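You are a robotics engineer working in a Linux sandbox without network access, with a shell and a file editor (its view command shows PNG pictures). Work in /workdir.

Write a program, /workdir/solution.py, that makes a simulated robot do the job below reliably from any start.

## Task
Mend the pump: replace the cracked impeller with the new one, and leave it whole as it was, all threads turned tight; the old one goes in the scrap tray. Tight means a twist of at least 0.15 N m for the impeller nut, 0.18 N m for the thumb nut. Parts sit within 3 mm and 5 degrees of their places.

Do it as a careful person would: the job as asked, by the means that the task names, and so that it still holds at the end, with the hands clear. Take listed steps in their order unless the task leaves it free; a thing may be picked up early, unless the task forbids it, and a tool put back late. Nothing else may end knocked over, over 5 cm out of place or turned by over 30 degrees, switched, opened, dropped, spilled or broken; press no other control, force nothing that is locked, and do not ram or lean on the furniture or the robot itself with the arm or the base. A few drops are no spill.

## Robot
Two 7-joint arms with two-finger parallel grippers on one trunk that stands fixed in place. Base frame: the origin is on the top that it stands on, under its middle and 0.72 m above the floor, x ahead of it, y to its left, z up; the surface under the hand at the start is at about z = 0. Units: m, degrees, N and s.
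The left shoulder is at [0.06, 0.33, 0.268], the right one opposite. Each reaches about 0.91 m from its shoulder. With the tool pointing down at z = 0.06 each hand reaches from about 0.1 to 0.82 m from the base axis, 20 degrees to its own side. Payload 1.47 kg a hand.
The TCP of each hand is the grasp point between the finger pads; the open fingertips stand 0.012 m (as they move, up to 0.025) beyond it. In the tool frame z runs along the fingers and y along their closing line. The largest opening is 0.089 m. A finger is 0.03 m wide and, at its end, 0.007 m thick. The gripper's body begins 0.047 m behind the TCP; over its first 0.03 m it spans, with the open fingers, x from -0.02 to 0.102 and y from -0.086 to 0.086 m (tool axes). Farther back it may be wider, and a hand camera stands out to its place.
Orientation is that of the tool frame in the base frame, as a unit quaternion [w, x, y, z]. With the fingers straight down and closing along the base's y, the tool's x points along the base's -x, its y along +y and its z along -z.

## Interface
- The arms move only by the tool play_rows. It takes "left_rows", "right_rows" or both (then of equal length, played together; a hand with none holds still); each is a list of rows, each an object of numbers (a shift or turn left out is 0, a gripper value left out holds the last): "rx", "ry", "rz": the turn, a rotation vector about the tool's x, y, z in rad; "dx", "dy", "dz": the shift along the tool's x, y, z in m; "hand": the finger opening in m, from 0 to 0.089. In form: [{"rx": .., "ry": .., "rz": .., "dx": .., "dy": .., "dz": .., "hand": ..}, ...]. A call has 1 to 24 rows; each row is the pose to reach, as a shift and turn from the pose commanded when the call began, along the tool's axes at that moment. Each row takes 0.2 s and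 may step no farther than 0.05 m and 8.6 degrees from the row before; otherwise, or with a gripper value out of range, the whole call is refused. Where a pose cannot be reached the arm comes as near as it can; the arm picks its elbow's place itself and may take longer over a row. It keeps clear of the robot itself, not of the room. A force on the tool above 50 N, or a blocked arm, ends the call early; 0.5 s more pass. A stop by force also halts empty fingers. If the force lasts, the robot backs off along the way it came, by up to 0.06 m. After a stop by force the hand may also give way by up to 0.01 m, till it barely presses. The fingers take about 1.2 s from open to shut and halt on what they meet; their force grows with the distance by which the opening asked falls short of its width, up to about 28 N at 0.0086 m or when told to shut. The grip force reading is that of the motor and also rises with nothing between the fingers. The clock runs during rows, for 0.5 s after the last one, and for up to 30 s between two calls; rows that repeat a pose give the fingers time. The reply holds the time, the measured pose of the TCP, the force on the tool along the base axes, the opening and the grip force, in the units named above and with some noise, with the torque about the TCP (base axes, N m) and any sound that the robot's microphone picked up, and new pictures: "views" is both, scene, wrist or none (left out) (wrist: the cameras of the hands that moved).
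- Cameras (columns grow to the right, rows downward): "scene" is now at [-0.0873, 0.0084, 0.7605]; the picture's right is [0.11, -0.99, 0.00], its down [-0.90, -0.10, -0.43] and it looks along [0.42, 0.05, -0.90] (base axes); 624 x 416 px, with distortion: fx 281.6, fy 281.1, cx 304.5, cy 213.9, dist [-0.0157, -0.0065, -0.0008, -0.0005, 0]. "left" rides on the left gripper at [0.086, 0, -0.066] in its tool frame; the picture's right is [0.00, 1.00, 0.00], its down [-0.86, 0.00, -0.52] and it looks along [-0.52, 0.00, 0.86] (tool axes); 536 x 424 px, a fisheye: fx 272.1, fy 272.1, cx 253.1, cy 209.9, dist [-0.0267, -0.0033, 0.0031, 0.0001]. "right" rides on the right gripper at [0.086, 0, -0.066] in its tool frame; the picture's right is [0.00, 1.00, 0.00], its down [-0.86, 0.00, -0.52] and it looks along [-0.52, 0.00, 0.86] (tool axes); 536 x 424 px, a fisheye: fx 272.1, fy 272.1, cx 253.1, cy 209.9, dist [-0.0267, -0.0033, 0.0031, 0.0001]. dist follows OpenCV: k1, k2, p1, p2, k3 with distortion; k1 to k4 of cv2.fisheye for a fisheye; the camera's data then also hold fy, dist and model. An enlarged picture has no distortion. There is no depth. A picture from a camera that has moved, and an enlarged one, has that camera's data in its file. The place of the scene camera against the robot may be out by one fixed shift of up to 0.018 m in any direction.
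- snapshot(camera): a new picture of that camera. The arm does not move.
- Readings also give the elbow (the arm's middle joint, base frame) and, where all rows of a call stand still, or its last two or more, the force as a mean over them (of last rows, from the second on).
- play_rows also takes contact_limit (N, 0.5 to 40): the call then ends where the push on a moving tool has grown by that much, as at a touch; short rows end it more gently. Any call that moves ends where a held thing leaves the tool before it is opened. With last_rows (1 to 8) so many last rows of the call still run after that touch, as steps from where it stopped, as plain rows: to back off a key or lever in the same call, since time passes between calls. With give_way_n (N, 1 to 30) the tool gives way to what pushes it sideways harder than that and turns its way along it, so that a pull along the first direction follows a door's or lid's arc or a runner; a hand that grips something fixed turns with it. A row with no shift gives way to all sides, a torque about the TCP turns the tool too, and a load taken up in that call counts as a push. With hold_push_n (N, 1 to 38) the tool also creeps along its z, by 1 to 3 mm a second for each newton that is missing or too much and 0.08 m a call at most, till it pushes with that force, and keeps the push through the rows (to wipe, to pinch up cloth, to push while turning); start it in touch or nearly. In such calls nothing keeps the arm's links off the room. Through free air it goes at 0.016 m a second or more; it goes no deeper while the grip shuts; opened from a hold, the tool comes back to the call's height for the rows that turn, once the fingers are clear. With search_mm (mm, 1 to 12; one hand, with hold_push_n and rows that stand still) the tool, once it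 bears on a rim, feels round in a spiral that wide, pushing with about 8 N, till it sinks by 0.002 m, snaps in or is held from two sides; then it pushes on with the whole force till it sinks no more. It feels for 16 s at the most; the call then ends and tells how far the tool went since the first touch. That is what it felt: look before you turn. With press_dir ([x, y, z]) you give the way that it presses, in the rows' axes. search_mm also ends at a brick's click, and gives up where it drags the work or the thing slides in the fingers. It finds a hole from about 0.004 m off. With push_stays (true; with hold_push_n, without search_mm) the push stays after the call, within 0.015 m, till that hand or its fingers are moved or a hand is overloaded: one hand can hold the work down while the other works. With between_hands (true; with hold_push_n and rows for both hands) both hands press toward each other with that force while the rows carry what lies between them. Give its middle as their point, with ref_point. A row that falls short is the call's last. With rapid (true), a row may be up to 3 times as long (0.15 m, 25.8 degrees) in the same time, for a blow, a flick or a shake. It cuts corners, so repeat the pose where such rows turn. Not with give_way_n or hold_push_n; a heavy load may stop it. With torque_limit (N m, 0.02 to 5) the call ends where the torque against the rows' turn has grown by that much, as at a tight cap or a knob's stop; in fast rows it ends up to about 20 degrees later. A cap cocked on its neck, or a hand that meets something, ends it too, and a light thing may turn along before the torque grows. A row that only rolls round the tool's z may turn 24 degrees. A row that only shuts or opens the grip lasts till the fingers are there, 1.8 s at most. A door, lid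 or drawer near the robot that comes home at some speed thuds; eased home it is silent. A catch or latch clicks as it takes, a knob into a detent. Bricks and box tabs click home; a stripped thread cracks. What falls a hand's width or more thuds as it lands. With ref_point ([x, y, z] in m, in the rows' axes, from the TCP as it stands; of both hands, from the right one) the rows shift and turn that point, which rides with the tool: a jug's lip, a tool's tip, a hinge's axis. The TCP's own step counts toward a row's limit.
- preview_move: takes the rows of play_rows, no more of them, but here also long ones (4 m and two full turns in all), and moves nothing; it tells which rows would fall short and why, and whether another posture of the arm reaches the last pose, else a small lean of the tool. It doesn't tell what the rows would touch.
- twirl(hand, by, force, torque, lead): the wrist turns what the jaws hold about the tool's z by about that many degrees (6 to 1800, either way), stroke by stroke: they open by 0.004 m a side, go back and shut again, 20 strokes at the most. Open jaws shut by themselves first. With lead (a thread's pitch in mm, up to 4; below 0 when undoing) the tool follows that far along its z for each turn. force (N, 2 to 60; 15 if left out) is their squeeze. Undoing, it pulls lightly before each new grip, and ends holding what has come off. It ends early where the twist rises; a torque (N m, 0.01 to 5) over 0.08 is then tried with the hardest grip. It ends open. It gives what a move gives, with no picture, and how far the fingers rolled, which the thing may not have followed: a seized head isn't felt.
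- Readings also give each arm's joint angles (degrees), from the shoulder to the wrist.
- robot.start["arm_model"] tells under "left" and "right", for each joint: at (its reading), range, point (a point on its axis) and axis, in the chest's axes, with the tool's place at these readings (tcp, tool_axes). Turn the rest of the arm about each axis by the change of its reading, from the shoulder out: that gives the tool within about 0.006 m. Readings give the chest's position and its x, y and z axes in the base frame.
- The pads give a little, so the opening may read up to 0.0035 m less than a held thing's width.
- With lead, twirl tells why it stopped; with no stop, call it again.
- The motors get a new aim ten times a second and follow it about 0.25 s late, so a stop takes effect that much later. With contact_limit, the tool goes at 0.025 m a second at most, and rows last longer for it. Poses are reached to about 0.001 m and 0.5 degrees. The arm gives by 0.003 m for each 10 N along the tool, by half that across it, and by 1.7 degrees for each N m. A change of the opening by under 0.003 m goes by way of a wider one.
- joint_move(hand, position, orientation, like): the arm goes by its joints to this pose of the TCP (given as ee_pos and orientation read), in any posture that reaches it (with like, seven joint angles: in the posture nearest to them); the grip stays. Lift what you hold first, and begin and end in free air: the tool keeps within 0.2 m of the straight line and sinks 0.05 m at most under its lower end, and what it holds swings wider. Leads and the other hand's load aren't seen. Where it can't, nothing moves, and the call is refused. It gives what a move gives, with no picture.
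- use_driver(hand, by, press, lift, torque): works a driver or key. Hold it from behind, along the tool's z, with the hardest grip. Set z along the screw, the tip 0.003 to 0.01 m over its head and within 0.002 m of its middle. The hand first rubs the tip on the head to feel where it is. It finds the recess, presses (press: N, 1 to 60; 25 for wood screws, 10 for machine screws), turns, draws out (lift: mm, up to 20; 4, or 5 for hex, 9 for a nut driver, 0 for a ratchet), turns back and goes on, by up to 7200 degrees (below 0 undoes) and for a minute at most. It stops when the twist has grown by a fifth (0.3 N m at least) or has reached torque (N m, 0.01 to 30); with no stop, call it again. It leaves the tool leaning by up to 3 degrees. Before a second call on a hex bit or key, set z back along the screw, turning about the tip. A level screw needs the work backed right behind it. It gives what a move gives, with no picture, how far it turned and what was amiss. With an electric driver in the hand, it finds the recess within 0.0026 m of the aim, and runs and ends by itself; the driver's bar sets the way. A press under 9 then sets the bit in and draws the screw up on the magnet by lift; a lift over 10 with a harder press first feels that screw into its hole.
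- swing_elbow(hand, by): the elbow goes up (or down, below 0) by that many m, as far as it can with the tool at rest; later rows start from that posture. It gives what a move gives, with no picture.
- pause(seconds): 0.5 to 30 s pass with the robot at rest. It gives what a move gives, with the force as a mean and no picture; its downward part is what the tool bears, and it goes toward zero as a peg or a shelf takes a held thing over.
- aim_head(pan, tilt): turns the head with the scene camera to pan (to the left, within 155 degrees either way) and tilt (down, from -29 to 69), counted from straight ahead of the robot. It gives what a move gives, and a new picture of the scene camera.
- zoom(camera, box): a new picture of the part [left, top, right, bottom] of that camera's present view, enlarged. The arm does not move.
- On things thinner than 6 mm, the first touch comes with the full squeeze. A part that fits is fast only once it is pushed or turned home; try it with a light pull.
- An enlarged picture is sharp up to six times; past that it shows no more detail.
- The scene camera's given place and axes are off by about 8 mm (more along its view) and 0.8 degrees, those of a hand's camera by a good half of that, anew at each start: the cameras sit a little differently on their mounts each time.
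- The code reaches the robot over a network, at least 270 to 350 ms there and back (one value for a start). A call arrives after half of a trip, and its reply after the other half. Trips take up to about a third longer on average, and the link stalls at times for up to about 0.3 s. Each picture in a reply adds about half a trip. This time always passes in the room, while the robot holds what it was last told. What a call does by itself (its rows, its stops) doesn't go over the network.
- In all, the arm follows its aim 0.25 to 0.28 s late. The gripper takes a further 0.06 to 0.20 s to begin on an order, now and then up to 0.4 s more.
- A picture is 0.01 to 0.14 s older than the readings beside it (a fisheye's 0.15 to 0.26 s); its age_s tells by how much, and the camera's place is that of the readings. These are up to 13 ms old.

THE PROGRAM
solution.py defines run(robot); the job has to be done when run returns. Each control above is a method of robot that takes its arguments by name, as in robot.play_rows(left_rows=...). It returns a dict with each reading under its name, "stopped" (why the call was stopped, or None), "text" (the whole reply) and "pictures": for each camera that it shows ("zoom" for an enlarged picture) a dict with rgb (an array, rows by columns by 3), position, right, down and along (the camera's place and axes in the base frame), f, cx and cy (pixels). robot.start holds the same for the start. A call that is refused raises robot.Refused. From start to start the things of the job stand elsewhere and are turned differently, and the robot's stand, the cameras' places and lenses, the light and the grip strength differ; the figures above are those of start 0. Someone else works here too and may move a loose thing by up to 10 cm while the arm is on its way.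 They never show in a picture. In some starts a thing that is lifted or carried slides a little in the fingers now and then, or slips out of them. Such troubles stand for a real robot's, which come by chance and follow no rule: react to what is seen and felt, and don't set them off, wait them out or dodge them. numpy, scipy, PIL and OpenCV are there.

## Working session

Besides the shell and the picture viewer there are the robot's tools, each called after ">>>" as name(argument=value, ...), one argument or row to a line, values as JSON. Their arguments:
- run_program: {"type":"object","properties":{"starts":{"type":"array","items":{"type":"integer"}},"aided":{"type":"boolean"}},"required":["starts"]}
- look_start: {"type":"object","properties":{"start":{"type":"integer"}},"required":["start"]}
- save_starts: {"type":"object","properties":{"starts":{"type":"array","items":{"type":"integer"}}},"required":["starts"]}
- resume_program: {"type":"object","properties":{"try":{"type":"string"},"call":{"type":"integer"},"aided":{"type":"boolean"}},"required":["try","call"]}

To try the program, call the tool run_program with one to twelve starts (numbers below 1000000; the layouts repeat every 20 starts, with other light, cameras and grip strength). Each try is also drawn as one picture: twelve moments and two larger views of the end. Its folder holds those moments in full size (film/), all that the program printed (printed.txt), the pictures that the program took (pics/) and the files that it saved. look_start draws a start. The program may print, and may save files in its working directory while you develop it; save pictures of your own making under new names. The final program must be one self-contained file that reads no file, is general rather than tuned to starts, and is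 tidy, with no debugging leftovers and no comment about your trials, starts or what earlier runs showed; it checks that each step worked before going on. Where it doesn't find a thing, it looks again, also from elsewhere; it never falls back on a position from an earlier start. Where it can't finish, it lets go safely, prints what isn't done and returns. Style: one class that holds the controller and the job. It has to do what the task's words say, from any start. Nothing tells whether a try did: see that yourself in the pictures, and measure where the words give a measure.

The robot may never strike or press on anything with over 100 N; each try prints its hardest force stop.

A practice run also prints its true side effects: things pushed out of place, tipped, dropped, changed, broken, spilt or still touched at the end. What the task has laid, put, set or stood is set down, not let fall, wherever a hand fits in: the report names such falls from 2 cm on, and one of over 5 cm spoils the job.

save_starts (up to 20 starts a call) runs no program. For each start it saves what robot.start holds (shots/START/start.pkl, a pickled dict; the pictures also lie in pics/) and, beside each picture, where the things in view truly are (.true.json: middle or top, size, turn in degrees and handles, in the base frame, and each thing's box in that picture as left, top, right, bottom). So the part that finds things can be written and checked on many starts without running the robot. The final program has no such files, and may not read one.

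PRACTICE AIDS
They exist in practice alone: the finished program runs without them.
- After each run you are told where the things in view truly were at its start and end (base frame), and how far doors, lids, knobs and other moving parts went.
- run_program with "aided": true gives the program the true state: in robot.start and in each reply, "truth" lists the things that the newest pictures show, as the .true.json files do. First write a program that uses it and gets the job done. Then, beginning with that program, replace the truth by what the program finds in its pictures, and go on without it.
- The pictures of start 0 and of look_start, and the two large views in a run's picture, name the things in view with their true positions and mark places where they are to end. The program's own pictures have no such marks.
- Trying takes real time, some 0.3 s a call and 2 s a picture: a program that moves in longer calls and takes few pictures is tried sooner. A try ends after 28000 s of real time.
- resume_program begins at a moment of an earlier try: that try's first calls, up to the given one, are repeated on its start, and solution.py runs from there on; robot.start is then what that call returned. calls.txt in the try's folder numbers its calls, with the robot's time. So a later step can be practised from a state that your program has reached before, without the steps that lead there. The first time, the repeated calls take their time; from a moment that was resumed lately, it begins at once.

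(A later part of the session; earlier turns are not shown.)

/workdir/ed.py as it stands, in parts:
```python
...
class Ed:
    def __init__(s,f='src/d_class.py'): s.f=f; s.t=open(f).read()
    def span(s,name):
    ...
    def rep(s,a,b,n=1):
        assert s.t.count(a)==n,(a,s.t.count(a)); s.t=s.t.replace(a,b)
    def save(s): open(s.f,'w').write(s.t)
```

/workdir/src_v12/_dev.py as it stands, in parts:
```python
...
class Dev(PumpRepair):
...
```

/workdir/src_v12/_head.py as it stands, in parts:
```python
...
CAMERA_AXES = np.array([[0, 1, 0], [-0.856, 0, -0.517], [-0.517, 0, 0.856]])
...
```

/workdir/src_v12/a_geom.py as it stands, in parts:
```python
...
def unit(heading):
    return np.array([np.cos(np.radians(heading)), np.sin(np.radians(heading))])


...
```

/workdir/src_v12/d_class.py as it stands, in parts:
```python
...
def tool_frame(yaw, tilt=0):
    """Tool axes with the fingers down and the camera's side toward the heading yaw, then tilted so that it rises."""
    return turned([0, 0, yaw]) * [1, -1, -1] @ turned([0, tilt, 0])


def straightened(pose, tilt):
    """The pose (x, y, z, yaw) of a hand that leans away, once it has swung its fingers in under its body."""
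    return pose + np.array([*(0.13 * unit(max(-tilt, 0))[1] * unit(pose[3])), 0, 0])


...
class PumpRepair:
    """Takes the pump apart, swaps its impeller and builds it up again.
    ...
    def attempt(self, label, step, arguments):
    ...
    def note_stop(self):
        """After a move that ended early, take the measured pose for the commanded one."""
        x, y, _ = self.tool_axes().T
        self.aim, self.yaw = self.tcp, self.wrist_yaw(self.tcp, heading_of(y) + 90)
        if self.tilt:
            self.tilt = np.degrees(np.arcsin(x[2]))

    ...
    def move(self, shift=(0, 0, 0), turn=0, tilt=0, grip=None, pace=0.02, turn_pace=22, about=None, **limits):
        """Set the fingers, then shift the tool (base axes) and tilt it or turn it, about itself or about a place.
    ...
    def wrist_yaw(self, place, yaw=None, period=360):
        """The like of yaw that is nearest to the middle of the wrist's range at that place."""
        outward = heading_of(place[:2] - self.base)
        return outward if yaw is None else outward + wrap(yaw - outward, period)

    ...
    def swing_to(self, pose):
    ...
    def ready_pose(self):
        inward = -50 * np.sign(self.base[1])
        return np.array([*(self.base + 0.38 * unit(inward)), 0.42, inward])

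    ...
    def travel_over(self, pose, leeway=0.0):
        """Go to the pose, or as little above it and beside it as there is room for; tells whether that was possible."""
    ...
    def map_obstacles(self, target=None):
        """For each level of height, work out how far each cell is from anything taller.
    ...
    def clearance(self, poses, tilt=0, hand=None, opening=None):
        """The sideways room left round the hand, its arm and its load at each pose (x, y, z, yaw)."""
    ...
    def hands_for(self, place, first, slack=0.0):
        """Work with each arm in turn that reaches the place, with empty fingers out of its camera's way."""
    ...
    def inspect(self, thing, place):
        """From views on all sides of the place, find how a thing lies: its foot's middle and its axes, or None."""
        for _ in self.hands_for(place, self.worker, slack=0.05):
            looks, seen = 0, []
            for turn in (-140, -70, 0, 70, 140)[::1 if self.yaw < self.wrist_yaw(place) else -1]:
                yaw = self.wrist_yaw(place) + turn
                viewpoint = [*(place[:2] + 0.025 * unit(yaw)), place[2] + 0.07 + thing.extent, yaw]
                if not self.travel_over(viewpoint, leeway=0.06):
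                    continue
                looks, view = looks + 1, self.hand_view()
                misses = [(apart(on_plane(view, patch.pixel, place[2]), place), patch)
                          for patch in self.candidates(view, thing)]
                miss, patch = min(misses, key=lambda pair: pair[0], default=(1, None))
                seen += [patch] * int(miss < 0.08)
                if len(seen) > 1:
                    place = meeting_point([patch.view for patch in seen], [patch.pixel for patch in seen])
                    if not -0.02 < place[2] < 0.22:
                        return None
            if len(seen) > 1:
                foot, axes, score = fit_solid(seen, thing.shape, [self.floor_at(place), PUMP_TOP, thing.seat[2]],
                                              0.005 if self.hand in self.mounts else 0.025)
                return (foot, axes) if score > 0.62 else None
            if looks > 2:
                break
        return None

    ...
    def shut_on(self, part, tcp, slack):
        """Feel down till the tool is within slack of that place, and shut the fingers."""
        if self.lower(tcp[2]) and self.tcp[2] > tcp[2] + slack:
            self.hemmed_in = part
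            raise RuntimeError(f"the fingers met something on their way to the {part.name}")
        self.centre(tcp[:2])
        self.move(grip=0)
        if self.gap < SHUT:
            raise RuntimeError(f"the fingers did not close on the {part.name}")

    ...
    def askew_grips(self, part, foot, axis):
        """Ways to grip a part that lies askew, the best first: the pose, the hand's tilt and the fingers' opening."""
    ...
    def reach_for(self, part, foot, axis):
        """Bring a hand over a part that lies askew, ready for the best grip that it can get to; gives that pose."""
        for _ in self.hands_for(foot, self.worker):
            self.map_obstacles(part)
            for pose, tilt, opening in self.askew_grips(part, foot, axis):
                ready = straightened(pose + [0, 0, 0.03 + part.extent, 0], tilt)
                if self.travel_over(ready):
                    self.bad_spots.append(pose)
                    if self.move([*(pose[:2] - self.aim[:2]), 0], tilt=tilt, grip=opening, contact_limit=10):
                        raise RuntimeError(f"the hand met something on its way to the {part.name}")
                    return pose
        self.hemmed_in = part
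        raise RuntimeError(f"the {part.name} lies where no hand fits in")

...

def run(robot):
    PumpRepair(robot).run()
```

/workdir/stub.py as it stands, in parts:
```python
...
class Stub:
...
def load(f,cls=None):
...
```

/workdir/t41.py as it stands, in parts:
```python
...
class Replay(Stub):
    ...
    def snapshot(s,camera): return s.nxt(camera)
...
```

View /workdir/pics/m.png

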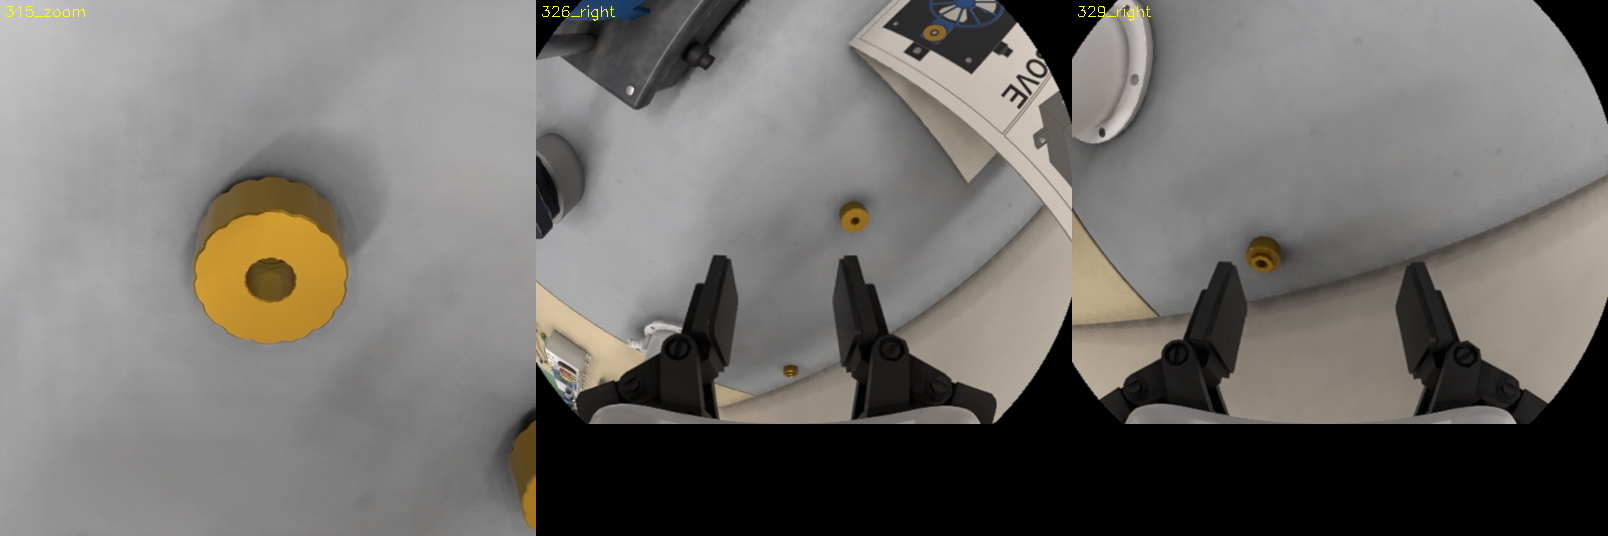

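```bash
cd /workdir; cat > t42.py <<'EOF'
from t17 import *
def state():
    P=S.PumpRepair(Stub()); P.__dict__.update(pickle.load(open('s808.pkl','rb'))); P.hand='right'; P.swing_to(P.ready_pose()); P.robot.r['right_finger_gap']=.07; P.reading['right_finger_gap']=.07; P.map_obstacles(); return P
if __name__=='__main__':
    P=state(); n=P.thumb_nuts[0]
    place=np.array([.246,-.43,.011])
    for lee in (.06,.12):
      for turn in (-165,-140,-105,-70,-35,0,35,70,105,140,165):
        yaw=P.wrist_yaw(place)+turn; vp=[*(place[:2]+.025*S.unit(yaw)),.1,yaw]
        t=time.time(); ok=P.travel_over(vp,leeway=lee)
        cam=P.aim+S.tool_frame(P.yaw)@S.CAMERA_PLACE; d=S.CAMERA_AXES@S.tool_frame(P.yaw).T@(place-cam)
        print(lee,turn,ok,*( (P.aim,round(P.yaw),cam,np.degrees(np.arctan2(d[:2],d[2])).round()) if ok else ()),round(time.time()-t,2))
    P.map_obstacles(n)
    for g in P.askew_grips(n,np.array([.248,-.434,.019]),np.array([0,0,-1.])): print(g,P.clearance(g[0],g[1],opening=g[2]))
EOF
python3 t42.py
```

```text
0.06 -165 False 0.14
0.06 -140 False 0.1
0.06 -105 False 0.1
0.06 -70 False 0.1
0.06 -35 False 0.1
0.06 0 False 0.1
0.06 35 False 0.1
0.06 70 False 0.1
0.06 105 True [ 0.271 -0.347  0.11 ] 77 [ 0.291 -0.264  0.176] [-1. 15.] 0.4
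0.06 140 True [ 0.271 -0.35   0.11 ] 112 [ 0.239 -0.27   0.176] [-14.  11.] 0.4
0.06 165 True [ 0.27  -0.359  0.11 ] 137 [ 0.207 -0.3    0.176] [-19.   4.] 0.4
0.12 -165 False 0.13
0.12 -140 True [ 0.27  -0.356  0.11 ] -168 [ 0.186 -0.374  0.176] [-22. -15.] 0.52
0.12 -105 True [ 0.272 -0.328  0.11 ] -133 [ 0.213 -0.39   0.176] [-20. -33.] 0.42
0.12 -70 True [ 0.272 -0.336  0.11 ] -98 [ 0.26  -0.421  0.176] [  5. -35.] 0.41
0.12 -35 False 0.13
0.12 0 False 0.12
0.12 35 True [ 0.271 -0.347  0.11 ] 7 [ 0.357 -0.337  0.176] [21.  5.] 0.5
0.12 70 True [ 0.272 -0.333  0.11 ] 42 [ 0.336 -0.276  0.176] [13. 15.] 0.4
0.12 105 True [ 0.271 -0.347  0.11 ] 77 [ 0.291 -0.264  0.176] [-1. 15.] 0.4
0.12 140 True [ 0.271 -0.35   0.11 ] 112 [ 0.239 -0.27   0.176] [-14.  11.] 0.39
0.12 165 True [ 0.27  -0.359  0.11 ] 137 [ 0.207 -0.3    0.176] [-19.   4.] 0.39
(array([ 0.25 , -0.426,  0.031, 76.049]), -28, 0.045) [-0.019]
(array([ 0.247, -0.43 ,  0.028, 97.049]), 0, 0.045) [-0.023]
(array([ 0.249, -0.432,  0.03 , 55.049]), -15, 0.045) [-0.026]
(array([  0.247,  -0.43 ,   0.028, -82.951]), 0, 0.045) [-0.025]
(array([   0.252,   -0.432,    0.028, -157.951]), 0, 0.045) [-0.026]
(array([   0.245,   -0.437,    0.028, -139.951]), 0, 0.045) [-0.026]
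(array([ 0.244, -0.436,  0.028, 22.049]), 0, 0.045) [-0.026]
(array([ 0.244, -0.436,  0.028, 28.049]), 0, 0.045) [-0.026]
```

```bash
cd /workdir; python3 - <<'EOF'
from ed import Ed
e=Ed('src/d_class.py')
e.rep("self.travel_over(viewpoint, leeway=0.06)","self.travel_over(viewpoint, leeway=0.12)")
e.rep('''        for _ in self.hands_for(foot, self.worker):
            self.map_obstacles(part)
''','''        for leeway in (leeway for leeway in (0, 0.06) for _ in self.hands_for(foot, self.worker)):
            self.map_obstacles(part)
''')
e.rep("if self.travel_over(ready):","if self.travel_over(ready, leeway):")
e.save()
import base64,zlib
b=base64.b64encode(zlib.compress(open('s808.pkl','rb').read(),9)).decode()
open('src/_res.py','w').write('''
def run(robot):
    import base64, zlib
    out = sys.stdout; sys.stdout = open('log.txt', 'w', buffering=1)
    try:
        P = Dev(robot); P.__dict__.update(pickle.loads(zlib.decompress(base64.b64decode('%s'))))
        robot.start['pictures'] = {**robot.snapshot(camera='right')['pictures'], **robot.snapshot(camera='left')['pictures']}; P.hand = 'right'; P.raised = {'left'}; P.note_stop()
        for nut in P.thumb_nuts: P.attempt('fit ' + nut.name, P.install, (nut,))
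        P.attempt('clear', P.stand_clear, ())
    except Exception: print(traceback.format_exc())
    finally: sys.stdout = out
CAP = 1300
'''%b)
EOF
bash build.sh; cat src/_res.py >> solution.py; python3 -c "import solution"
```

```text
1682 solution.py
```

>>> resume_program(
  try="036_start808",
  call=280,
)

```text
start 808: the program ran to its end; ended at 1046 s after 156 calls; force stops 0; side effects: none; picture: runs/037_start808/film.png
truly, at the start (base frame, m): new impeller middle [0.174, -0.038, 0.015], turned 56.0 degrees; impeller guard middle [0.205, 0.148, 0.117], turned -135.0 degrees; impeller nut middle [0.205, 0.148, 0.12], turned -135.0 degrees; thumb nut middle [0.25, 0.193, 0.149], turned -135.0 degrees; thumb nut middle [0.161, 0.104, 0.149], turned -135.0 degrees; cracked impeller middle [0.203, 0.147, 0.095], turned -135.0 degrees; pump scrap top [0.484, 0.407, 0.004], turned -135.0 degrees; leaflet middle [0.553, 0.152, 0.133], turned -135.0 degrees
truly, at the end (base frame, m): new impeller middle [0.208, 0.148, 0.095], turned -15.0 degrees; impeller guard middle [0.205, 0.15, 0.116], turned -135.0 degrees; impeller nut middle [0.205, 0.148, 0.12], turned 96.0 degrees; thumb nut middle [0.25, 0.193, 0.149], turned -90.0 degrees; thumb nut middle [0.161, 0.104, 0.149], turned 91.0 degrees; cracked impeller middle [0.49, 0.403, 0.019], turned 10.0 degrees; pump scrap top [0.484, 0.407, 0.004], turned -135.0 degrees
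```

```bash
cd /workdir; head -50 runs/037_start808/log.txt | cut -c1-230; grep -E "^(Trouble|Done)" runs/037_start808/log.txt
```

```text
STEP fit near thumb nut call 0
[1] 669 hand_view<search_views<<genexpr>    ['taken']
[2] 672 move<hands_for<inspect {'rows': '1 g0.07 [ 0.  0.  0. -0.]'} r [279.3 -29.8 167. ] yaw 84 F [-0.1, 0.4, 0.0] Tz 0.02 gap 69.7  
[3] 675 joint_move<swing_to<travel  r [ 268.9 -364.4  109.3] yaw 114 F [0.1, 0.4, -0.1] Tz 0.02 gap 69.7 q [  -7  -48   -1  175   -1   52 -121]  
[4] 675 hand_view<inspect<find    ['taken']
[5] 678 joint_move<swing_to<travel  r [ 271.7 -323.5  109.5] yaw 44 F [0.7, -1.3, 0.2] Tz -0.03 gap 69.7 q [  2 -48   0 175   0  52 -41]  
[6] 678 hand_view<inspect<find    ['taken']
[7] 682 joint_move<swing_to<travel  r [304.3 -38.2 419.7] yaw 50 F [0.4, -0.1, 0.4] Tz 0.0 gap 69.7 q [ 50 -16   0 101   0  94   0]  
[8] 686 joint_move<swing_to<travel  r [ 347.2 -151.8  320. ] yaw -98 F [0.1, -0.7, 0.3] Tz -0.02 gap 69.7 q [ 29 -27   1 127   1  79 129]  
[9] 687 joint_move<swing_to<travel  r [ 335.7 -250.5  225.8] yaw -99 F [0.5, -0.1, -0.5] Tz -0.02 gap 69.7 q [ 15 -37   0 149   0  67 114]  
[10] 690 joint_move<swing_to<travel  r [ 271.8 -337.   110.2] yaw -99 F [-1.0, 0.3, 0.8] Tz 0.02 gap 69.7 q [ -3 -48   1 175   1  52  95]  
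[11] 690 hand_view<inspect<find    ['taken']
[12] 693 joint_move<swing_to<travel  r [ 272.5 -340.6  110.3] yaw -169 F [-0.2, 0.1, -0.9] Tz -0.02 gap 69.7 q [ -3 -48   0 175   0  52 166]  
[13] 693 hand_view<inspect<find    ['taken']
   LIE 0 thumb nut 4 foot [ 247.1 -433.2   19. ] lean 180 head 110 q 0.93 []
[14] 698 joint_move<swing_to<travel  r [ 336.1 -252.3  225.8] yaw -149 F [-0.2, 0.1, 0.5] Tz -0.01 gap 69.7 q [ 12 -37   2 149   1  67 163]  
[15] 699 joint_move<swing_to<travel  r [ 347.9 -153.8  320.9] yaw -133 F [0.1, 0.0, 0.2] Tz -0.02 gap 69.7 q [ 28 -27   2 127   1  79 163]  
[16] 703 joint_move<swing_to<travel  r [303.6 -39.5 420. ] yaw 50 F [-0.4, -0.6, -0.2] Tz 0.02 gap 69.7 q [ 53 -16  -2 102   0  94   1]  
[17] 706 joint_move<swing_to<travel  r [ 270.5 -350.8  109. ] yaw 76 F [0.2, -0.3, -0.5] Tz 0.01 gap 69.7 q [ -4 -48  -1 175  -1  52 -81]  
[18] 711 move<reach_for<rescue {'contact_limit': 10, 'rows': '6 g0.045 [-81.6  -3.4   0.   -0.  -28. ]'} r [ 249.  -429.2  111.2] yaw 76 F [-0.3, -0.8, 1.2] Tz 0.03 gap 45.2 q [-15 -44  15 175 -20  54 -67]  
[19] 715 move<lift<lower {'contact_limit': 5, 'rows': '16 gNone [37.2  0.  69.9 -0. ]'} r [ 248.2 -429.2   30. ] yaw 76 F [-0.3, -0.3, -0.2] Tz -0.03 gap 44.9 q [-30 -20  25 177 -38  31 -48]  
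[20] 716 move<shut_on<rescue {'rows': '1 g0 [ 0.  0.  0. -0.]'} r [ 248.3 -429.    30.2] yaw 76 F [0.4, 0.4, 0.3] Tz -0.05 gap 27.8 q [-32 -21  28 177 -37  30 -48]  
[21] 718 move<lift<draw_out {'contact_limit': 14, 'rows': '6 gNone [-14.1   0.  -26.5  -0. ]'} r [ 247.7 -429.8   60.4] yaw 76 F [0.7, -0.1, -1.6] Tz 0.02 gap 27.8 q [-22 -32  21 178 -26  39 -59]  
[22] 720 move<lift<back_off {'rows': '6 gNone [-46.6   0.  -87.6  -0. ]'} r [ 246.6 -429.5  159.5] yaw 76 F [0.5, -0.7, -0.8] Tz -0.01 gap 27.8 q [-13 -52  13 171 -18  66 -73]  
[23] 722 move<back_off<take {'rows': '5 gNone [ 53.9   0.  -28.7  -0.   28. ]'} r [ 261.5 -370.8  159.1] yaw 76 F [0.6, 0.0, 0.0] Tz 0.04 gap 27.8 q [ -8 -56  -3 170  -3  66 -85]  
[24] 727 joint_move<swing_to<travel  r [ 299.8 -250.6   97.6] yaw -56 F [-0.1, -0.4, 0.2] Tz -0.02 gap 27.8 q [ 17 -32   0 169   0  42  74]  
[25] 730 move<lay_down<rescue {'rows': '12 gNone [ 0.  0.  0. -0. 70.]'} r [ 299.7 -251.1   97.4] yaw -57 F [-0.4, 0.2, 0.1] Tz -0.02 gap 27.8 q [-37 -23 106 158 -38  64 151]  
[26] 734 move<lift<lower {'contact_limit': 4, 'rows': '14 gNone [-62.    0.   22.6  -0. ]'} r [ 299.6 -249.6   32. ] yaw -57 F [1.3, 0.2, 0.1] Tz 0.0 gap 27.8 q [-53 -39 126 154 -29  50 152]  
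[27] 736 move<lift<lower {'contact_limit': 4, 'rows': '9 gNone [-16.    0.    5.8  -0. ]'} r [ 299.7 -250.1   23.6] yaw -57 F [-1.3, 0.7, -1.1] Tz -0.02 gap 27.8 q [-55 -41 128 154 -28  49 152] stopped in row 6 (right hand): the f
[28] 738 move<lift<set_down {'rows': '4 g0.045799999999999993 [ 56.4   0.  -20.5  -0. ]'} r [ 299.8 -251.5   84. ] yaw -57 F [-0.4, -1.0, 0.4] Tz 0.01 gap 46.1 q [-40 -26 110 158 -36  60 151]  
[29] 740 move<lift<back_off {'rows': '5 gNone [ 71.8   0.  -26.1  -0. ]'} r [ 300.7 -250.4  160. ] yaw -57 F [0.0, 0.2, -0.1] Tz 0.0 gap 46.1 q [ -2 -23  70 159 -38  73 142]  
[30] 743 move<back_off<set_down {'rows': '12 gNone [  0.   0.   0.  -0. -70.]'} r [ 299.6 -250.1  160.6] yaw -56 F [0.4, 0.7, 0.4] Tz 0.03 gap 46.1 q [ 21 -41  -2 163  -2  58  76]  
[31] 743 hand_view<search_views<<genexpr>    ['taken']
[32] 745 move<hands_for<inspect {'rows': '1 g0.07 [ 0.  0.  0. -0.]'} r [ 299.8 -250.   160.7] yaw -56 F [0.3, -0.7, -1.1] Tz 0.0 gap 70.1  
[33] 748 joint_move<swing_to<travel  r [ 293.6 -292.1  109.8] yaw -127 F [0.3, 0.1, -0.5] Tz 0.02 gap 70.1 q [  9 -39   0 171   0  48 136]  
[34] 748 hand_view<inspect<find    ['taken']
[35] 751 joint_move<swing_to<travel  r [ 282.6 -272.6  109.4] yaw -57 F [-0.1, 0.7, -0.6] Tz 0.0 gap 70.1 q [ 13 -41   1 172   0  49  70]  
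[36] 751 hand_view<inspect<find    ['taken']
[37] 754 joint_move<swing_to<travel  r [ 300.1 -271.   119.6] yaw 13 F [0.9, -0.1, 0.1] Tz 0.03 gap 70.1 q [ 13 -37   0 168   0  49   0]  
[38] 755 joint_move<swing_to<travel  r [ 315.2 -269.2  120.1] yaw 13 F [-0.3, -0.1, -0.2] Tz 0.0 gap 70.1 q [ 13 -33   0 166   0  47   0]  
[39] 756 joint_move<swing_to<travel  r [ 333.8 -266.8  109.8] yaw 13 F [0.3, -1.2, 0.2] Tz 0.0 gap 70.1 q [ 13 -26   0 163   0  43   0]  
[40] 756 hand_view<inspect<find    ['taken']
[41] 759 joint_move<swing_to<travel  r [ 311.9 -247.1  109.3] yaw 83 F [0.0, 0.2, -0.2] Tz -0.01 gap 70.1 q [ 18 -30   0 166   0  44 -64]  
[42] 759 hand_view<inspect<find    ['taken']
[43] 762 joint_move<swing_to<travel  r [ 287.  -260.9  109.7] yaw 153 F [-0.5, -0.3, 0.2] Tz 0.0 gap 70.1 q [  17  -39   -1  171    0   48 -135]  
[44] 762 hand_view<inspect<find    ['taken']
   LIE 1 thumb nut 5 foot [ 303.1 -263.6   14.2] lean 91 head -56 q 0.95 []
[45] 770 joint_move<swing_to<travel  r [ 294.9 -264.9  119.8] yaw -68 F [0.1, -0.3, 0.2] Tz -0.02 gap 70.1 q [ 15 -39   0 169   0  49  83]  
[46] 771 joint_move<swing_to<travel  r [ 301.  -268.5  119.3] yaw -68 F [0.3, -0.4, -0.3] Tz 0.03 gap 70.1 q [ 15 -37  -1 168   0  49  82]  
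[47] 772 joint_move<swing_to<travel  r [ 309.4 -272.9  109.4] yaw -68 F [-0.3, 0.2, -1.2] Tz 0.0 gap 70.1 q [ 12 -33   0 168   0  45  80]  
Done: fit near thumb nut
Done: fit far thumb nut
Done: clear
```

View /workdir/runs/037_start808/film.png

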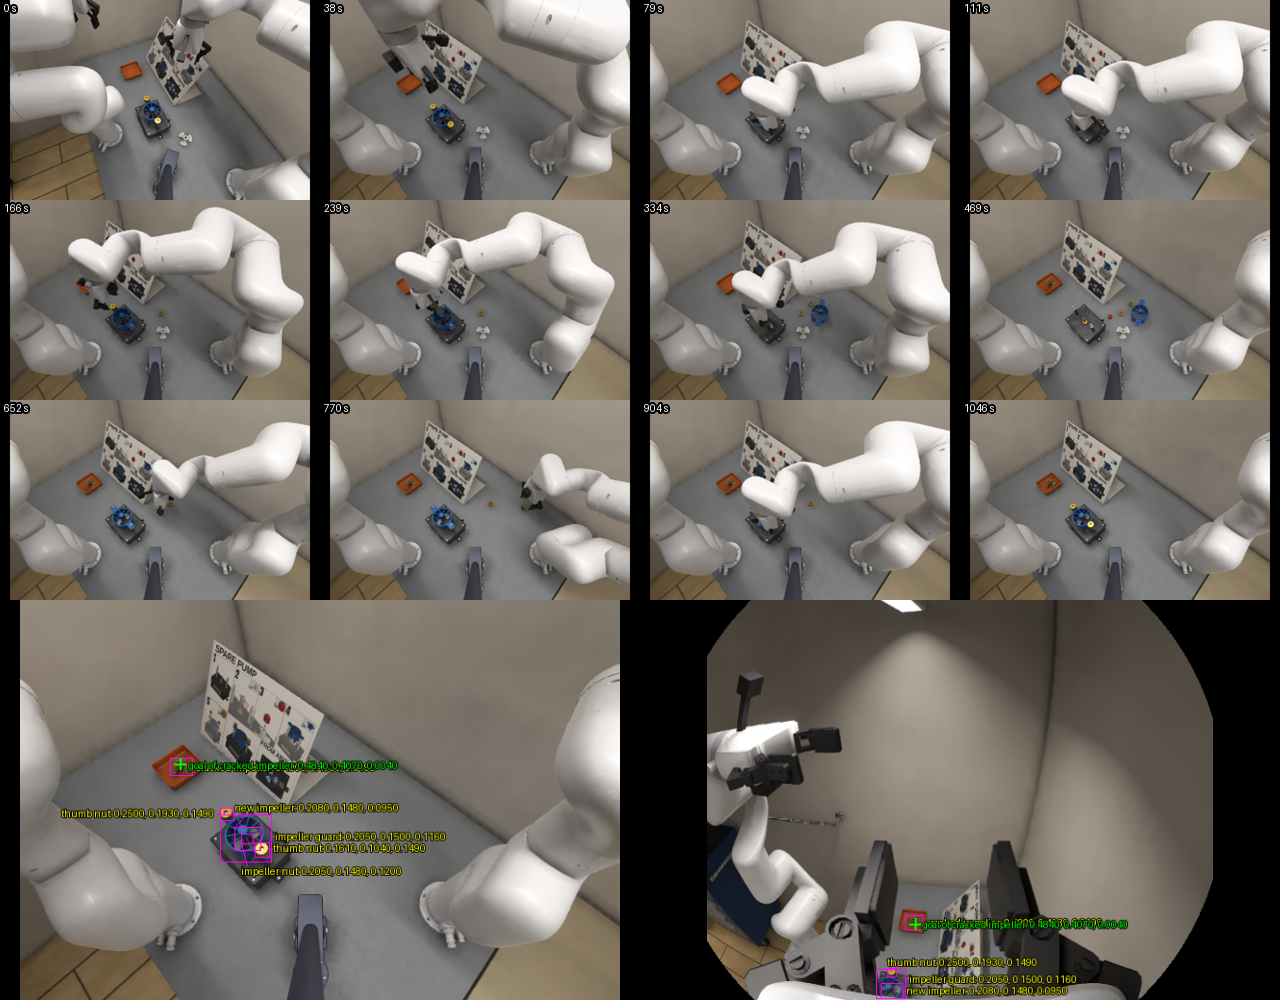

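```bash
cd /workdir; python3 - <<'EOF'
from ed import Ed
e=Ed('src/d_class.py')
s=open('src/d_class.py').read()
a=s.index("        for leeway in (leeway for leeway"); b=s.index("        self.hemmed_in = part\n        raise RuntimeError(f\"the {part.name} lies where")
e.rep(s[a:b],'''        # Close by a wall there is no room right over it, and the hand feels its way in from beside it.
        for leeway in (0, 0.06):
            for _ in self.hands_for(foot, self.worker):
                self.map_obstacles(part)
                for pose, tilt, opening in self.askew_grips(part, foot, axis):
                    if self.travel_over(straightened(pose + [0, 0, 0.03 + part.extent, 0], tilt), leeway):
                        self.bad_spots.append(pose)
                        if self.move([*(pose[:2] - self.aim[:2]), 0], tilt=tilt, grip=opening, contact_limit=10):
                            raise RuntimeError(f"the hand met something on its way to the {part.name}")
                        return pose
''')
e.save()
EOF
python3 show.py reach_for 2>/dev/null | head -5; rm -rf src_v13; cp -r src src_v13; bash build.sh final; grep -c DEV solution.py; awk 'length>120' solution.py; diff solution_v12.py solution.py; cat all20.sh
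```

```text
    def reach_for(self, part, foot, axis):
        """Bring a hand over a part that lies askew, ready for the best grip that it can get to; gives that pose."""
        for leeway in (leeway for leeway in (0, 0.06) for _ in self.hands_for(foot, self.worker)):
            self.map_obstacles(part)
            for pose, tilt, opening in self.askew_grips(part, foot, axis):
1627 solution.py
0
1230c1230
<                 if not self.travel_over(viewpoint, leeway=0.06):
---
>                 if not self.travel_over(viewpoint, leeway=0.12):
1373,1381c1373,1382
<         for _ in self.hands_for(foot, self.worker):
<             self.map_obstacles(part)
<             for pose, tilt, opening in self.askew_grips(part, foot, axis):
<                 ready = straightened(pose + [0, 0, 0.03 + part.extent, 0], tilt)
<                 if self.travel_over(ready):
<                     self.bad_spots.append(pose)
<                     if self.move([*(pose[:2] - self.aim[:2]), 0], tilt=tilt, grip=opening, contact_limit=10):
<                         raise RuntimeError(f"the hand met something on its way to the {part.name}")
<                     return pose
---
>         # Close by a wall there is no room right over it, and the hand feels its way in from beside it.
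>         for leeway in (0, 0.06):
>             for _ in self.hands_for(foot, self.worker):
>                 self.map_obstacles(part)
>                 for pose, tilt, opening in self.askew_grips(part, foot, axis):
>                     if self.travel_over(straightened(pose + [0, 0, 0.03 + part.extent, 0], tilt), leeway):
>                         self.bad_spots.append(pose)
>                         if self.move([*(pose[:2] - self.aim[:2]), 0], tilt=tilt, grip=opening, contact_limit=10):
>                             raise RuntimeError(f"the hand met something on its way to the {part.name}")
>                         return pose
python3 sim.py $1 $2 '017_*' '016_start[25]' '016_start1[14]' '015_start[69]' '015_start1[69]'
```

>>> run_program(
  starts=[812,813,814,815,816,817,818,819,820,821,822,828],
)

```text
start 812: the program ran to its end; ended at 881 s after 351 calls; force stops 0; side effects: none; picture: runs/038_start812/film.png
truly, at the start (base frame, m): new impeller middle [0.244, -0.166, 0.015], turned -138.0 degrees; impeller guard middle [0.24, 0.113, 0.117], turned -135.0 degrees; impeller nut middle [0.24, 0.113, 0.12], turned -135.0 degrees; thumb nut middle [0.285, 0.158, 0.149], turned -135.0 degrees; thumb nut middle [0.196, 0.069, 0.149], turned -135.0 degrees; cracked impeller middle [0.239, 0.111, 0.095], turned -135.0 degrees; pump scrap top [0.52, 0.371, 0.004], turned -135.0 degrees; scrap tray middle [0.52, 0.371, 0.015], turned -135.0 degrees; leaflet middle [0.638, 0.122, 0.133], turned -149.0 degrees
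truly, at the end (base frame, m): new impeller middle [0.239, 0.112, 0.095], turned -134.0 degrees; impeller guard middle [0.24, 0.114, 0.116], turned -135.0 degrees; impeller nut middle [0.24, 0.113, 0.12], turned 104.0 degrees; thumb nut middle [0.285, 0.158, 0.149], turned 93.0 degrees; thumb nut middle [0.196, 0.069, 0.149], turned 84.0 degrees; cracked impeller middle [0.525, 0.37, 0.019], turned 5.0 degrees; pump scrap top [0.52, 0.371, 0.004], turned -135.0 degrees
Done: find the pump
Done: measure the pump
Done: find the new impeller
Done: take off the near thumb nut
Done: take off the far thumb nut
Done: take off the guard
Done: take off the impeller nut
Done: see how the shaft is turned
Done: put the cracked impeller in the scrap tray
Done: fit the new impeller
Done: fit the impeller nut
Done: fit the guard
Done: fit the near thumb nut
Done: fit the far thumb nut
Done: bring the hands clear
The pump is mended.

start 813: the program ran to its end; ended at 974 s after 395 calls; force stops 0; side effects: none; picture: runs/038_start813/film.png
truly, at the start (base frame, m): new impeller middle [0.177, -0.036, 0.015], turned -21.0 degrees; impeller guard middle [0.19, 0.15, 0.117], turned -90.0 degrees; impeller nut middle [0.19, 0.15, 0.12], turned -90.0 degrees; thumb nut middle [0.19, 0.213, 0.149], turned -90.0 degrees; thumb nut middle [0.19, 0.087, 0.149], turned -90.0 degrees; cracked impeller middle [0.19, 0.147, 0.095], turned -90.0 degrees; pump scrap top [0.205, 0.53, 0.004], turned -90.0 degrees; leaflet middle [0.47, 0.455, 0.133], turned -75.0 degrees; scrap tray middle [0.205, 0.53, 0.015], turned -90.0 degrees
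truly, at the end (base frame, m): new impeller middle [0.192, 0.152, 0.095], turned 31.0 degrees; impeller guard middle [0.19, 0.151, 0.116], turned -90.0 degrees; impeller nut middle [0.19, 0.15, 0.12], turned -38.0 degrees; thumb nut middle [0.19, 0.213, 0.149], turned 67.0 degrees; thumb nut middle [0.19, 0.087, 0.149], turned -140.0 degrees; cracked impeller middle [0.209, 0.542, 0.019], turned 55.0 degrees; pump scrap top [0.205, 0.53, 0.004], turned -90.0 degrees
Done: find the pump
Done: measure the pump
Done: find the new impeller
Done: take off the near thumb nut
Done: take off the far thumb nut
Done: take off the guard
Trouble in 'take off the impeller nut': the impeller nut is no longer between the fingers
Done: take off the impeller nut
Done: see how the shaft is turned
Done: put the cracked impeller in the scrap tray
Done: fit the new impeller
Done: fit the impeller nut
Done: fit the guard
Done: fit the near thumb nut
Done: fit the far thumb nut
Done: bring the hands clear
The pump is mended.

start 814: the program ran to its end; ended at 1114 s after 468 calls; force stops 0; side effects: none; picture: runs/038_start814/film.png
truly, at the start (base frame, m): new impeller middle [0.023, -0.112, 0.015], turned -54.0 degrees; impeller guard middle [0.17, 0.042, 0.117], turned -135.0 degrees; impeller nut middle [0.17, 0.042, 0.12], turned -135.0 degrees; thumb nut middle [0.214, 0.087, 0.149], turned -135.0 degrees; thumb nut middle [0.125, -0.002, 0.149], turned -135.0 degrees; cracked impeller middle [0.168, 0.041, 0.095], turned -135.0 degrees; pump scrap top [0.449, 0.301, 0.004], turned -135.0 degrees; leaflet middle [0.616, 0.093, 0.133], turned -141.0 degrees; scrap tray middle [0.449, 0.301, 0.015], turned -135.0 degrees
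truly, at the end (base frame, m): new impeller middle [0.169, 0.045, 0.095], turned 103.0 degrees; impeller guard middle [0.17, 0.042, 0.116], turned -135.0 degrees; impeller nut middle [0.17, 0.042, 0.12], turned -23.0 degrees; thumb nut middle [0.214, 0.087, 0.149], turned -171.0 degrees; thumb nut middle [0.125, -0.002, 0.149], turned -23.0 degrees; cracked impeller middle [0.458, 0.297, 0.019], turned -5.0 degrees; pump scrap top [0.449, 0.301, 0.004], turned -135.0 degrees
Done: find the pump
Done: measure the pump
Done: find the new impeller
Done: take off the near thumb nut
Done: take off the far thumb nut
Done: take off the guard
Done: take off the impeller nut
Done: see how the shaft is turned
Done: put the cracked impeller in the scrap tray
Done: fit the new impeller
Trouble in 'fit the impeller nut': the impeller nut is no longer between the fingers
Done: fit the impeller nut
Done: fit the guard
Done: fit the near thumb nut
Done: fit the far thumb nut
Done: bring the hands clear
The pump is mended.

start 815: the program ran to its end; ended at 1052 s after 451 calls; force stops 0; side effects: none; picture: runs/038_start815/film.png
truly, at the start (base frame, m): new impeller middle [0.121, -0.04, 0.015], turned 117.0 degrees; impeller guard middle [0.219, -0.205, 0.117], turned 135.0 degrees; impeller nut middle [0.219, -0.205, 0.12], turned 135.0 degrees; thumb nut middle [0.264, -0.25, 0.149], turned 135.0 degrees; thumb nut middle [0.175, -0.161, 0.149], turned 135.0 degrees; cracked impeller middle [0.217, -0.203, 0.095], turned 135.0 degrees; pump scrap top [0.477, -0.484, 0.004], turned 135.0 degrees; leaflet middle [0.223, -0.627, 0.133], turned 131.0 degrees; scrap tray middle [0.477, -0.484, 0.015], turned 135.0 degrees
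truly, at the end (base frame, m): new impeller middle [0.221, -0.204, 0.095], turned 17.0 degrees; impeller guard middle [0.219, -0.205, 0.116], turned -45.0 degrees; impeller nut middle [0.219, -0.205, 0.12], turned 112.0 degrees; thumb nut middle [0.264, -0.25, 0.149], turned 39.0 degrees; thumb nut middle [0.175, -0.161, 0.149], turned -5.0 degrees; cracked impeller middle [0.48, -0.483, 0.019], turned 39.0 degrees; pump scrap top [0.477, -0.484, 0.004], turned 135.0 degrees
Done: find the pump
Done: measure the pump
Done: find the new impeller
Done: take off the near thumb nut
Done: take off the far thumb nut
Trouble in 'take off the guard': the guard is no longer between the fingers
Done: take off the guard
Done: take off the impeller nut
Done: see how the shaft is turned
Done: put the cracked impeller in the scrap tray
Done: fit the new impeller
Done: fit the impeller nut
Trouble in 'fit the guard': the guard does not go home
Done: fit the guard
Done: fit the near thumb nut
Done: fit the far thumb nut
Done: bring the hands clear
The pump is mended.

start 816: the program ran to its end; ended at 907 s after 363 calls; force stops 0; side effects: none; picture: runs/038_start816/film.png
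truly, at the start (base frame, m): new impeller middle [0.27, 0.284, 0.015], turned 9.0 degrees; impeller guard middle [0.17, 0.113, 0.117], turned -135.0 degrees; impeller nut middle [0.17, 0.113, 0.12], turned -135.0 degrees; thumb nut middle [0.214, 0.158, 0.149], turned -135.0 degrees; thumb nut middle [0.125, 0.069, 0.149], turned -135.0 degrees; cracked impeller middle [0.168, 0.111, 0.095], turned -135.0 degrees; pump scrap top [0.449, 0.371, 0.004], turned -135.0 degrees; leaflet middle [0.488, 0.09, 0.133], turned -148.0 degrees; scrap tray middle [0.449, 0.371, 0.015], turned -135.0 degrees
truly, at the end (base frame, m): new impeller middle [0.173, 0.113, 0.095], turned -15.0 degrees; impeller guard middle [0.171, 0.113, 0.116], turned -135.0 degrees; impeller nut middle [0.17, 0.113, 0.12], turned -124.0 degrees; thumb nut middle [0.214, 0.158, 0.149], turned 108.0 degrees; thumb nut middle [0.125, 0.069, 0.149], turned 66.0 degrees; cracked impeller middle [0.455, 0.373, 0.019], turned 7.0 degrees; pump scrap top [0.449, 0.371, 0.004], turned -135.0 degrees
Done: find the pump
Done: measure the pump
Done: find the new impeller
Done: take off the near thumb nut
Done: take off the far thumb nut
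Done: take off the guard
Done: take off the impeller nut
Done: see how the shaft is turned
Done: put the cracked impeller in the scrap tray
Done: fit the new impeller
Done: fit the impeller nut
Done: fit the guard
Done: fit the near thumb nut
Done: fit the far thumb nut
Done: bring the hands clear
The pump is mended.

start 817: the program ran to its end; ended at 1166 s after 524 calls; force stops 0; side effects: none; picture: runs/038_start817/film.png
truly, at the start (base frame, m): new impeller middle [0.11, -0.111, 0.015], turned 57.0 degrees; impeller guard middle [0.134, 0.078, 0.117], turned -135.0 degrees; impeller nut middle [0.134, 0.078, 0.12], turned -135.0 degrees; thumb nut middle [0.179, 0.122, 0.149], turned -135.0 degrees; thumb nut middle [0.09, 0.033, 0.149], turned -135.0 degrees; cracked impeller middle [0.133, 0.076, 0.095], turned -135.0 degrees; pump scrap top [0.414, 0.336, 0.004], turned -135.0 degrees; scrap tray middle [0.414, 0.336, 0.015], turned -135.0 degrees; leaflet middle [0.572, 0.17, 0.133], turned -143.0 degrees
truly, at the end (base frame, m): new impeller middle [0.134, 0.08, 0.095], turned 103.0 degrees; impeller guard middle [0.134, 0.078, 0.116], turned -135.0 degrees; impeller nut middle [0.134, 0.078, 0.12], turned 87.0 degrees; thumb nut middle [0.179, 0.122, 0.149], turned 160.0 degrees; thumb nut middle [0.09, 0.033, 0.149], turned 50.0 degrees; cracked impeller middle [0.411, 0.337, 0.019], turned -179.0 degrees; pump scrap top [0.414, 0.336, 0.004], turned -135.0 degrees
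Done: find the pump
Done: measure the pump
Done: find the new impeller
Done: take off the near thumb nut
Done: take off the far thumb nut
Trouble in 'take off the guard': the guard is no longer between the fingers
Done: take off the guard
Done: take off the impeller nut
Done: see how the shaft is turned
Done: put the cracked impeller in the scrap tray
Done: fit the new impeller
Done: fit the impeller nut
Trouble in 'fit the guard': the guard is no longer between the fingers
Done: fit the guard
Trouble in 'fit the near thumb nut': the near thumb nut is no longer between the fingers
Trouble in 'fit the near thumb nut': the near thumb nut is no longer between the fingers
Done: fit the near thumb nut
Done: fit the far thumb nut
Done: bring the hands clear
The pump is mended.

start 818: the program ran to its end; ended at 1564 s after 729 calls; force stops 0; side effects: none; picture: runs/038_start818/film.png
truly, at the start (base frame, m): new impeller middle [0.105, -0.037, 0.015], turned -141.0 degrees; impeller guard middle [0.17, 0.113, 0.117], turned -135.0 degrees; impeller nut middle [0.17, 0.113, 0.12], turned -135.0 degrees; thumb nut middle [0.214, 0.158, 0.149], turned -135.0 degrees; thumb nut middle [0.125, 0.069, 0.149], turned -135.0 degrees; cracked impeller middle [0.168, 0.111, 0.095], turned -135.0 degrees; pump scrap top [0.449, 0.371, 0.004], turned -135.0 degrees; scrap tray middle [0.449, 0.371, 0.015], turned -135.0 degrees; leaflet middle [0.518, 0.034, 0.133], turned -140.0 degrees
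truly, at the end (base frame, m): new impeller middle [0.172, 0.113, 0.095], turned -15.0 degrees; impeller guard middle [0.17, 0.114, 0.116], turned 45.0 degrees; impeller nut middle [0.17, 0.113, 0.12], turned -16.0 degrees; thumb nut middle [0.214, 0.158, 0.149], turned 109.0 degrees; thumb nut middle [0.125, 0.069, 0.149], turned 132.0 degrees; cracked impeller middle [0.457, 0.375, 0.019], turned 6.0 degrees; pump scrap top [0.449, 0.371, 0.004], turned -135.0 degrees
Done: find the pump
Done: measure the pump
Done: find the new impeller
Done: take off the near thumb nut
Done: take off the far thumb nut
Done: take off the guard
Done: take off the impeller nut
Done: see how the shaft is turned
Done: put the cracked impeller in the scrap tray
Done: fit the new impeller
Done: fit the impeller nut
Trouble in 'fit the guard': the guard is no longer between the fingers
Done: fit the guard
Trouble in 'fit the near thumb nut': the near thumb nut is no longer between the fingers
Trouble in 'fit the near thumb nut': the near thumb nut is no longer between the fingers
Trouble in 'fit the near thumb nut': the near thumb nut is no longer between the fingers
Done: fit the near thumb nut
Trouble in 'fit the far thumb nut': the far thumb nut is no longer between the fingers
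Trouble in 'fit the far thumb nut': the far thumb nut is no longer between the fingers
Done: fit the far thumb nut
Done: bring the hands clear
The pump is mended.

start 819: the program ran to its end; ended at 909 s after 359 calls; force stops 0; side effects: none; picture: runs/038_start819/film.png
truly, at the start (base frame, m): new impeller middle [0.229, -0.014, 0.015], turned -152.0 degrees; impeller guard middle [0.24, 0.2, 0.117], turned -90.0 degrees; impeller nut middle [0.24, 0.2, 0.12], turned -90.0 degrees; thumb nut middle [0.24, 0.263, 0.149], turned -90.0 degrees; thumb nut middle [0.24, 0.137, 0.149], turned -90.0 degrees; cracked impeller middle [0.24, 0.197, 0.095], turned -90.0 degrees; pump scrap top [0.255, 0.58, 0.004], turned -90.0 degrees; leaflet middle [0.503, 0.447, 0.133], turned -110.0 degrees; scrap tray middle [0.255, 0.58, 0.015], turned -90.0 degrees
truly, at the end (base frame, m): new impeller middle [0.242, 0.201, 0.095], turned 30.0 degrees; impeller guard middle [0.241, 0.201, 0.116], turned -90.0 degrees; impeller nut middle [0.24, 0.2, 0.12], turned 91.0 degrees; thumb nut middle [0.24, 0.263, 0.149], turned -70.0 degrees; thumb nut middle [0.24, 0.137, 0.149], turned 119.0 degrees; cracked impeller middle [0.259, 0.588, 0.019], turned 52.0 degrees; pump scrap top [0.255, 0.58, 0.004], turned -90.0 degrees
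Done: find the pump
Done: measure the pump
Done: find the new impeller
Done: take off the near thumb nut
Done: take off the far thumb nut
Done: take off the guard
Done: take off the impeller nut
Done: see how the shaft is turned
Done: put the cracked impeller in the scrap tray
Done: fit the new impeller
Done: fit the impeller nut
Done: fit the guard
Done: fit the near thumb nut
Done: fit the far thumb nut
Done: bring the hands clear
The pump is mended.

start 820: the program ran to its end; ended at 853 s after 347 calls; force stops 0; side effects: none; picture: runs/038_start820/film.png
truly, at the start (base frame, m): new impeller middle [0.121, -0.054, 0.015], turned 145.0 degrees; impeller guard middle [0.17, 0.113, 0.117], turned -135.0 degrees; impeller nut middle [0.17, 0.113, 0.12], turned -135.0 degrees; thumb nut middle [0.214, 0.158, 0.149], turned -135.0 degrees; thumb nut middle [0.125, 0.069, 0.149], turned -135.0 degrees; cracked impeller middle [0.168, 0.111, 0.095], turned -135.0 degrees; pump scrap top [0.449, 0.371, 0.004], turned -135.0 degrees; leaflet middle [0.497, 0.053, 0.133], turned -139.0 degrees; scrap tray middle [0.449, 0.371, 0.015], turned -135.0 degrees
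truly, at the end (base frame, m): new impeller middle [0.168, 0.112, 0.095], turned -134.0 degrees; impeller guard middle [0.169, 0.112, 0.116], turned -135.0 degrees; impeller nut middle [0.17, 0.113, 0.12], turned 65.0 degrees; thumb nut middle [0.214, 0.158, 0.149], turned 84.0 degrees; thumb nut middle [0.125, 0.069, 0.149], turned 95.0 degrees; cracked impeller middle [0.453, 0.373, 0.019], turned 6.0 degrees; pump scrap top [0.449, 0.371, 0.004], turned -135.0 degrees
Done: find the pump
Done: measure the pump
Done: find the new impeller
Done: take off the near thumb nut
Done: take off the far thumb nut
Done: take off the guard
Done: take off the impeller nut
Done: see how the shaft is turned
Done: put the cracked impeller in the scrap tray
Done: fit the new impeller
Done: fit the impeller nut
Done: fit the guard
Done: fit the near thumb nut
Done: fit the far thumb nut
Done: bring the hands clear
The pump is mended.

start 821: the program ran to its end; ended at 875 s after 352 calls; force stops 0; side effects: none; picture: runs/038_start821/film.png
truly, at the start (base frame, m): new impeller middle [0.204, -0.136, 0.015], turned -175.0 degrees; impeller guard middle [0.17, 0.113, 0.117], turned -135.0 degrees; impeller nut middle [0.17, 0.113, 0.12], turned -135.0 degrees; thumb nut middle [0.214, 0.158, 0.149], turned -135.0 degrees; thumb nut middle [0.125, 0.069, 0.149], turned -135.0 degrees; cracked impeller middle [0.168, 0.111, 0.095], turned -135.0 degrees; pump scrap top [0.449, 0.371, 0.004], turned -135.0 degrees; leaflet middle [0.559, 0.14, 0.133], turned -145.0 degrees; scrap tray middle [0.449, 0.371, 0.015], turned -135.0 degrees
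truly, at the end (base frame, m): new impeller middle [0.168, 0.112, 0.095], turned -134.0 degrees; impeller guard middle [0.168, 0.113, 0.116], turned -135.0 degrees; impeller nut middle [0.17, 0.113, 0.12], turned -113.0 degrees; thumb nut middle [0.214, 0.158, 0.149], turned 91.0 degrees; thumb nut middle [0.125, 0.069, 0.149], turned 88.0 degrees; cracked impeller middle [0.455, 0.375, 0.019], turned 7.0 degrees; pump scrap top [0.449, 0.371, 0.004], turned -135.0 degrees
Done: find the pump
Done: measure the pump
Done: find the new impeller
Done: take off the near thumb nut
Done: take off the far thumb nut
Done: take off the guard
Done: take off the impeller nut
Done: see how the shaft is turned
Done: put the cracked impeller in the scrap tray
Done: fit the new impeller
Done: fit the impeller nut
Done: fit the guard
Done: fit the near thumb nut
Done: fit the far thumb nut
Done: bring the hands clear
The pump is mended.

start 822: the program ran to its end; ended at 1039 s after 455 calls; force stops 0; side effects: none; picture: runs/038_start822/film.png
truly, at the start (base frame, m): new impeller middle [0.246, -0.156, 0.015], turned 35.0 degrees; impeller guard middle [0.24, 0.113, 0.117], turned -135.0 degrees; impeller nut middle [0.24, 0.113, 0.12], turned -135.0 degrees; thumb nut middle [0.285, 0.158, 0.149], turned -135.0 degrees; thumb nut middle [0.196, 0.069, 0.149], turned -135.0 degrees; cracked impeller middle [0.239, 0.111, 0.095], turned -135.0 degrees; pump scrap top [0.52, 0.371, 0.004], turned -135.0 degrees; scrap tray middle [0.52, 0.371, 0.015], turned -135.0 degrees
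truly, at the end (base frame, m): new impeller middle [0.24, 0.116, 0.095], turned 105.0 degrees; impeller guard middle [0.241, 0.112, 0.116], turned -135.0 degrees; impeller nut middle [0.24, 0.113, 0.12], turned 99.0 degrees; thumb nut middle [0.285, 0.158, 0.149], turned 161.0 degrees; thumb nut middle [0.196, 0.069, 0.149], turned 86.0 degrees; cracked impeller middle [0.528, 0.374, 0.019], turned 5.0 degrees; pump scrap top [0.52, 0.371, 0.004], turned -135.0 degrees
Done: find the pump
Done: measure the pump
Done: find the new impeller
Done: take off the near thumb nut
Trouble in 'take off the far thumb nut': the far thumb nut is no longer between the fingers
Done: take off the far thumb nut
Done: take off the guard
Done: take off the impeller nut
Done: see how the shaft is turned
Done: put the cracked impeller in the scrap tray
Done: fit the new impeller
Done: fit the impeller nut
Done: fit the guard
Done: fit the near thumb nut
Trouble in 'fit the far thumb nut': the far thumb nut is no longer between the fingers
Done: fit the far thumb nut
Done: bring the hands clear
The pump is mended.

start 828: the program ran to its end; ended at 852 s after 344 calls; force stops 0; side effects: none; picture: runs/038_start828/film.png
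truly, at the start (base frame, m): new impeller middle [0.174, -0.038, 0.015], turned 56.0 degrees; impeller guard middle [0.205, 0.148, 0.117], turned -135.0 degrees; impeller nut middle [0.205, 0.148, 0.12], turned -135.0 degrees; thumb nut middle [0.25, 0.193, 0.149], turned -135.0 degrees; thumb nut middle [0.161, 0.104, 0.149], turned -135.0 degrees; cracked impeller middle [0.203, 0.147, 0.095], turned -135.0 degrees; pump scrap top [0.484, 0.407, 0.004], turned -135.0 degrees; scrap tray middle [0.484, 0.407, 0.015], turned -135.0 degrees; leaflet middle [0.553, 0.152, 0.133], turned -135.0 degrees
truly, at the end (base frame, m): new impeller middle [0.208, 0.148, 0.095], turned -15.0 degrees; impeller guard middle [0.206, 0.148, 0.116], turned -135.0 degrees; impeller nut middle [0.205, 0.148, 0.12], turned 92.0 degrees; thumb nut middle [0.25, 0.193, 0.149], turned 1.0 degrees; thumb nut middle [0.161, 0.104, 0.149], turned -72.0 degrees; cracked impeller middle [0.489, 0.406, 0.019], turned 10.0 degrees; pump scrap top [0.484, 0.407, 0.004], turned -135.0 degrees
Done: find the pump
Done: measure the pump
Done: find the new impeller
Done: take off the near thumb nut
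Done: take off the far thumb nut
Done: take off the guard
Done: take off the impeller nut
Done: see how the shaft is turned
Done: put the cracked impeller in the scrap tray
Done: fit the new impeller
Done: fit the impeller nut
Done: fit the guard
Done: fit the near thumb nut
Done: fit the far thumb nut
Done: bring the hands clear
The pump is mended.
```

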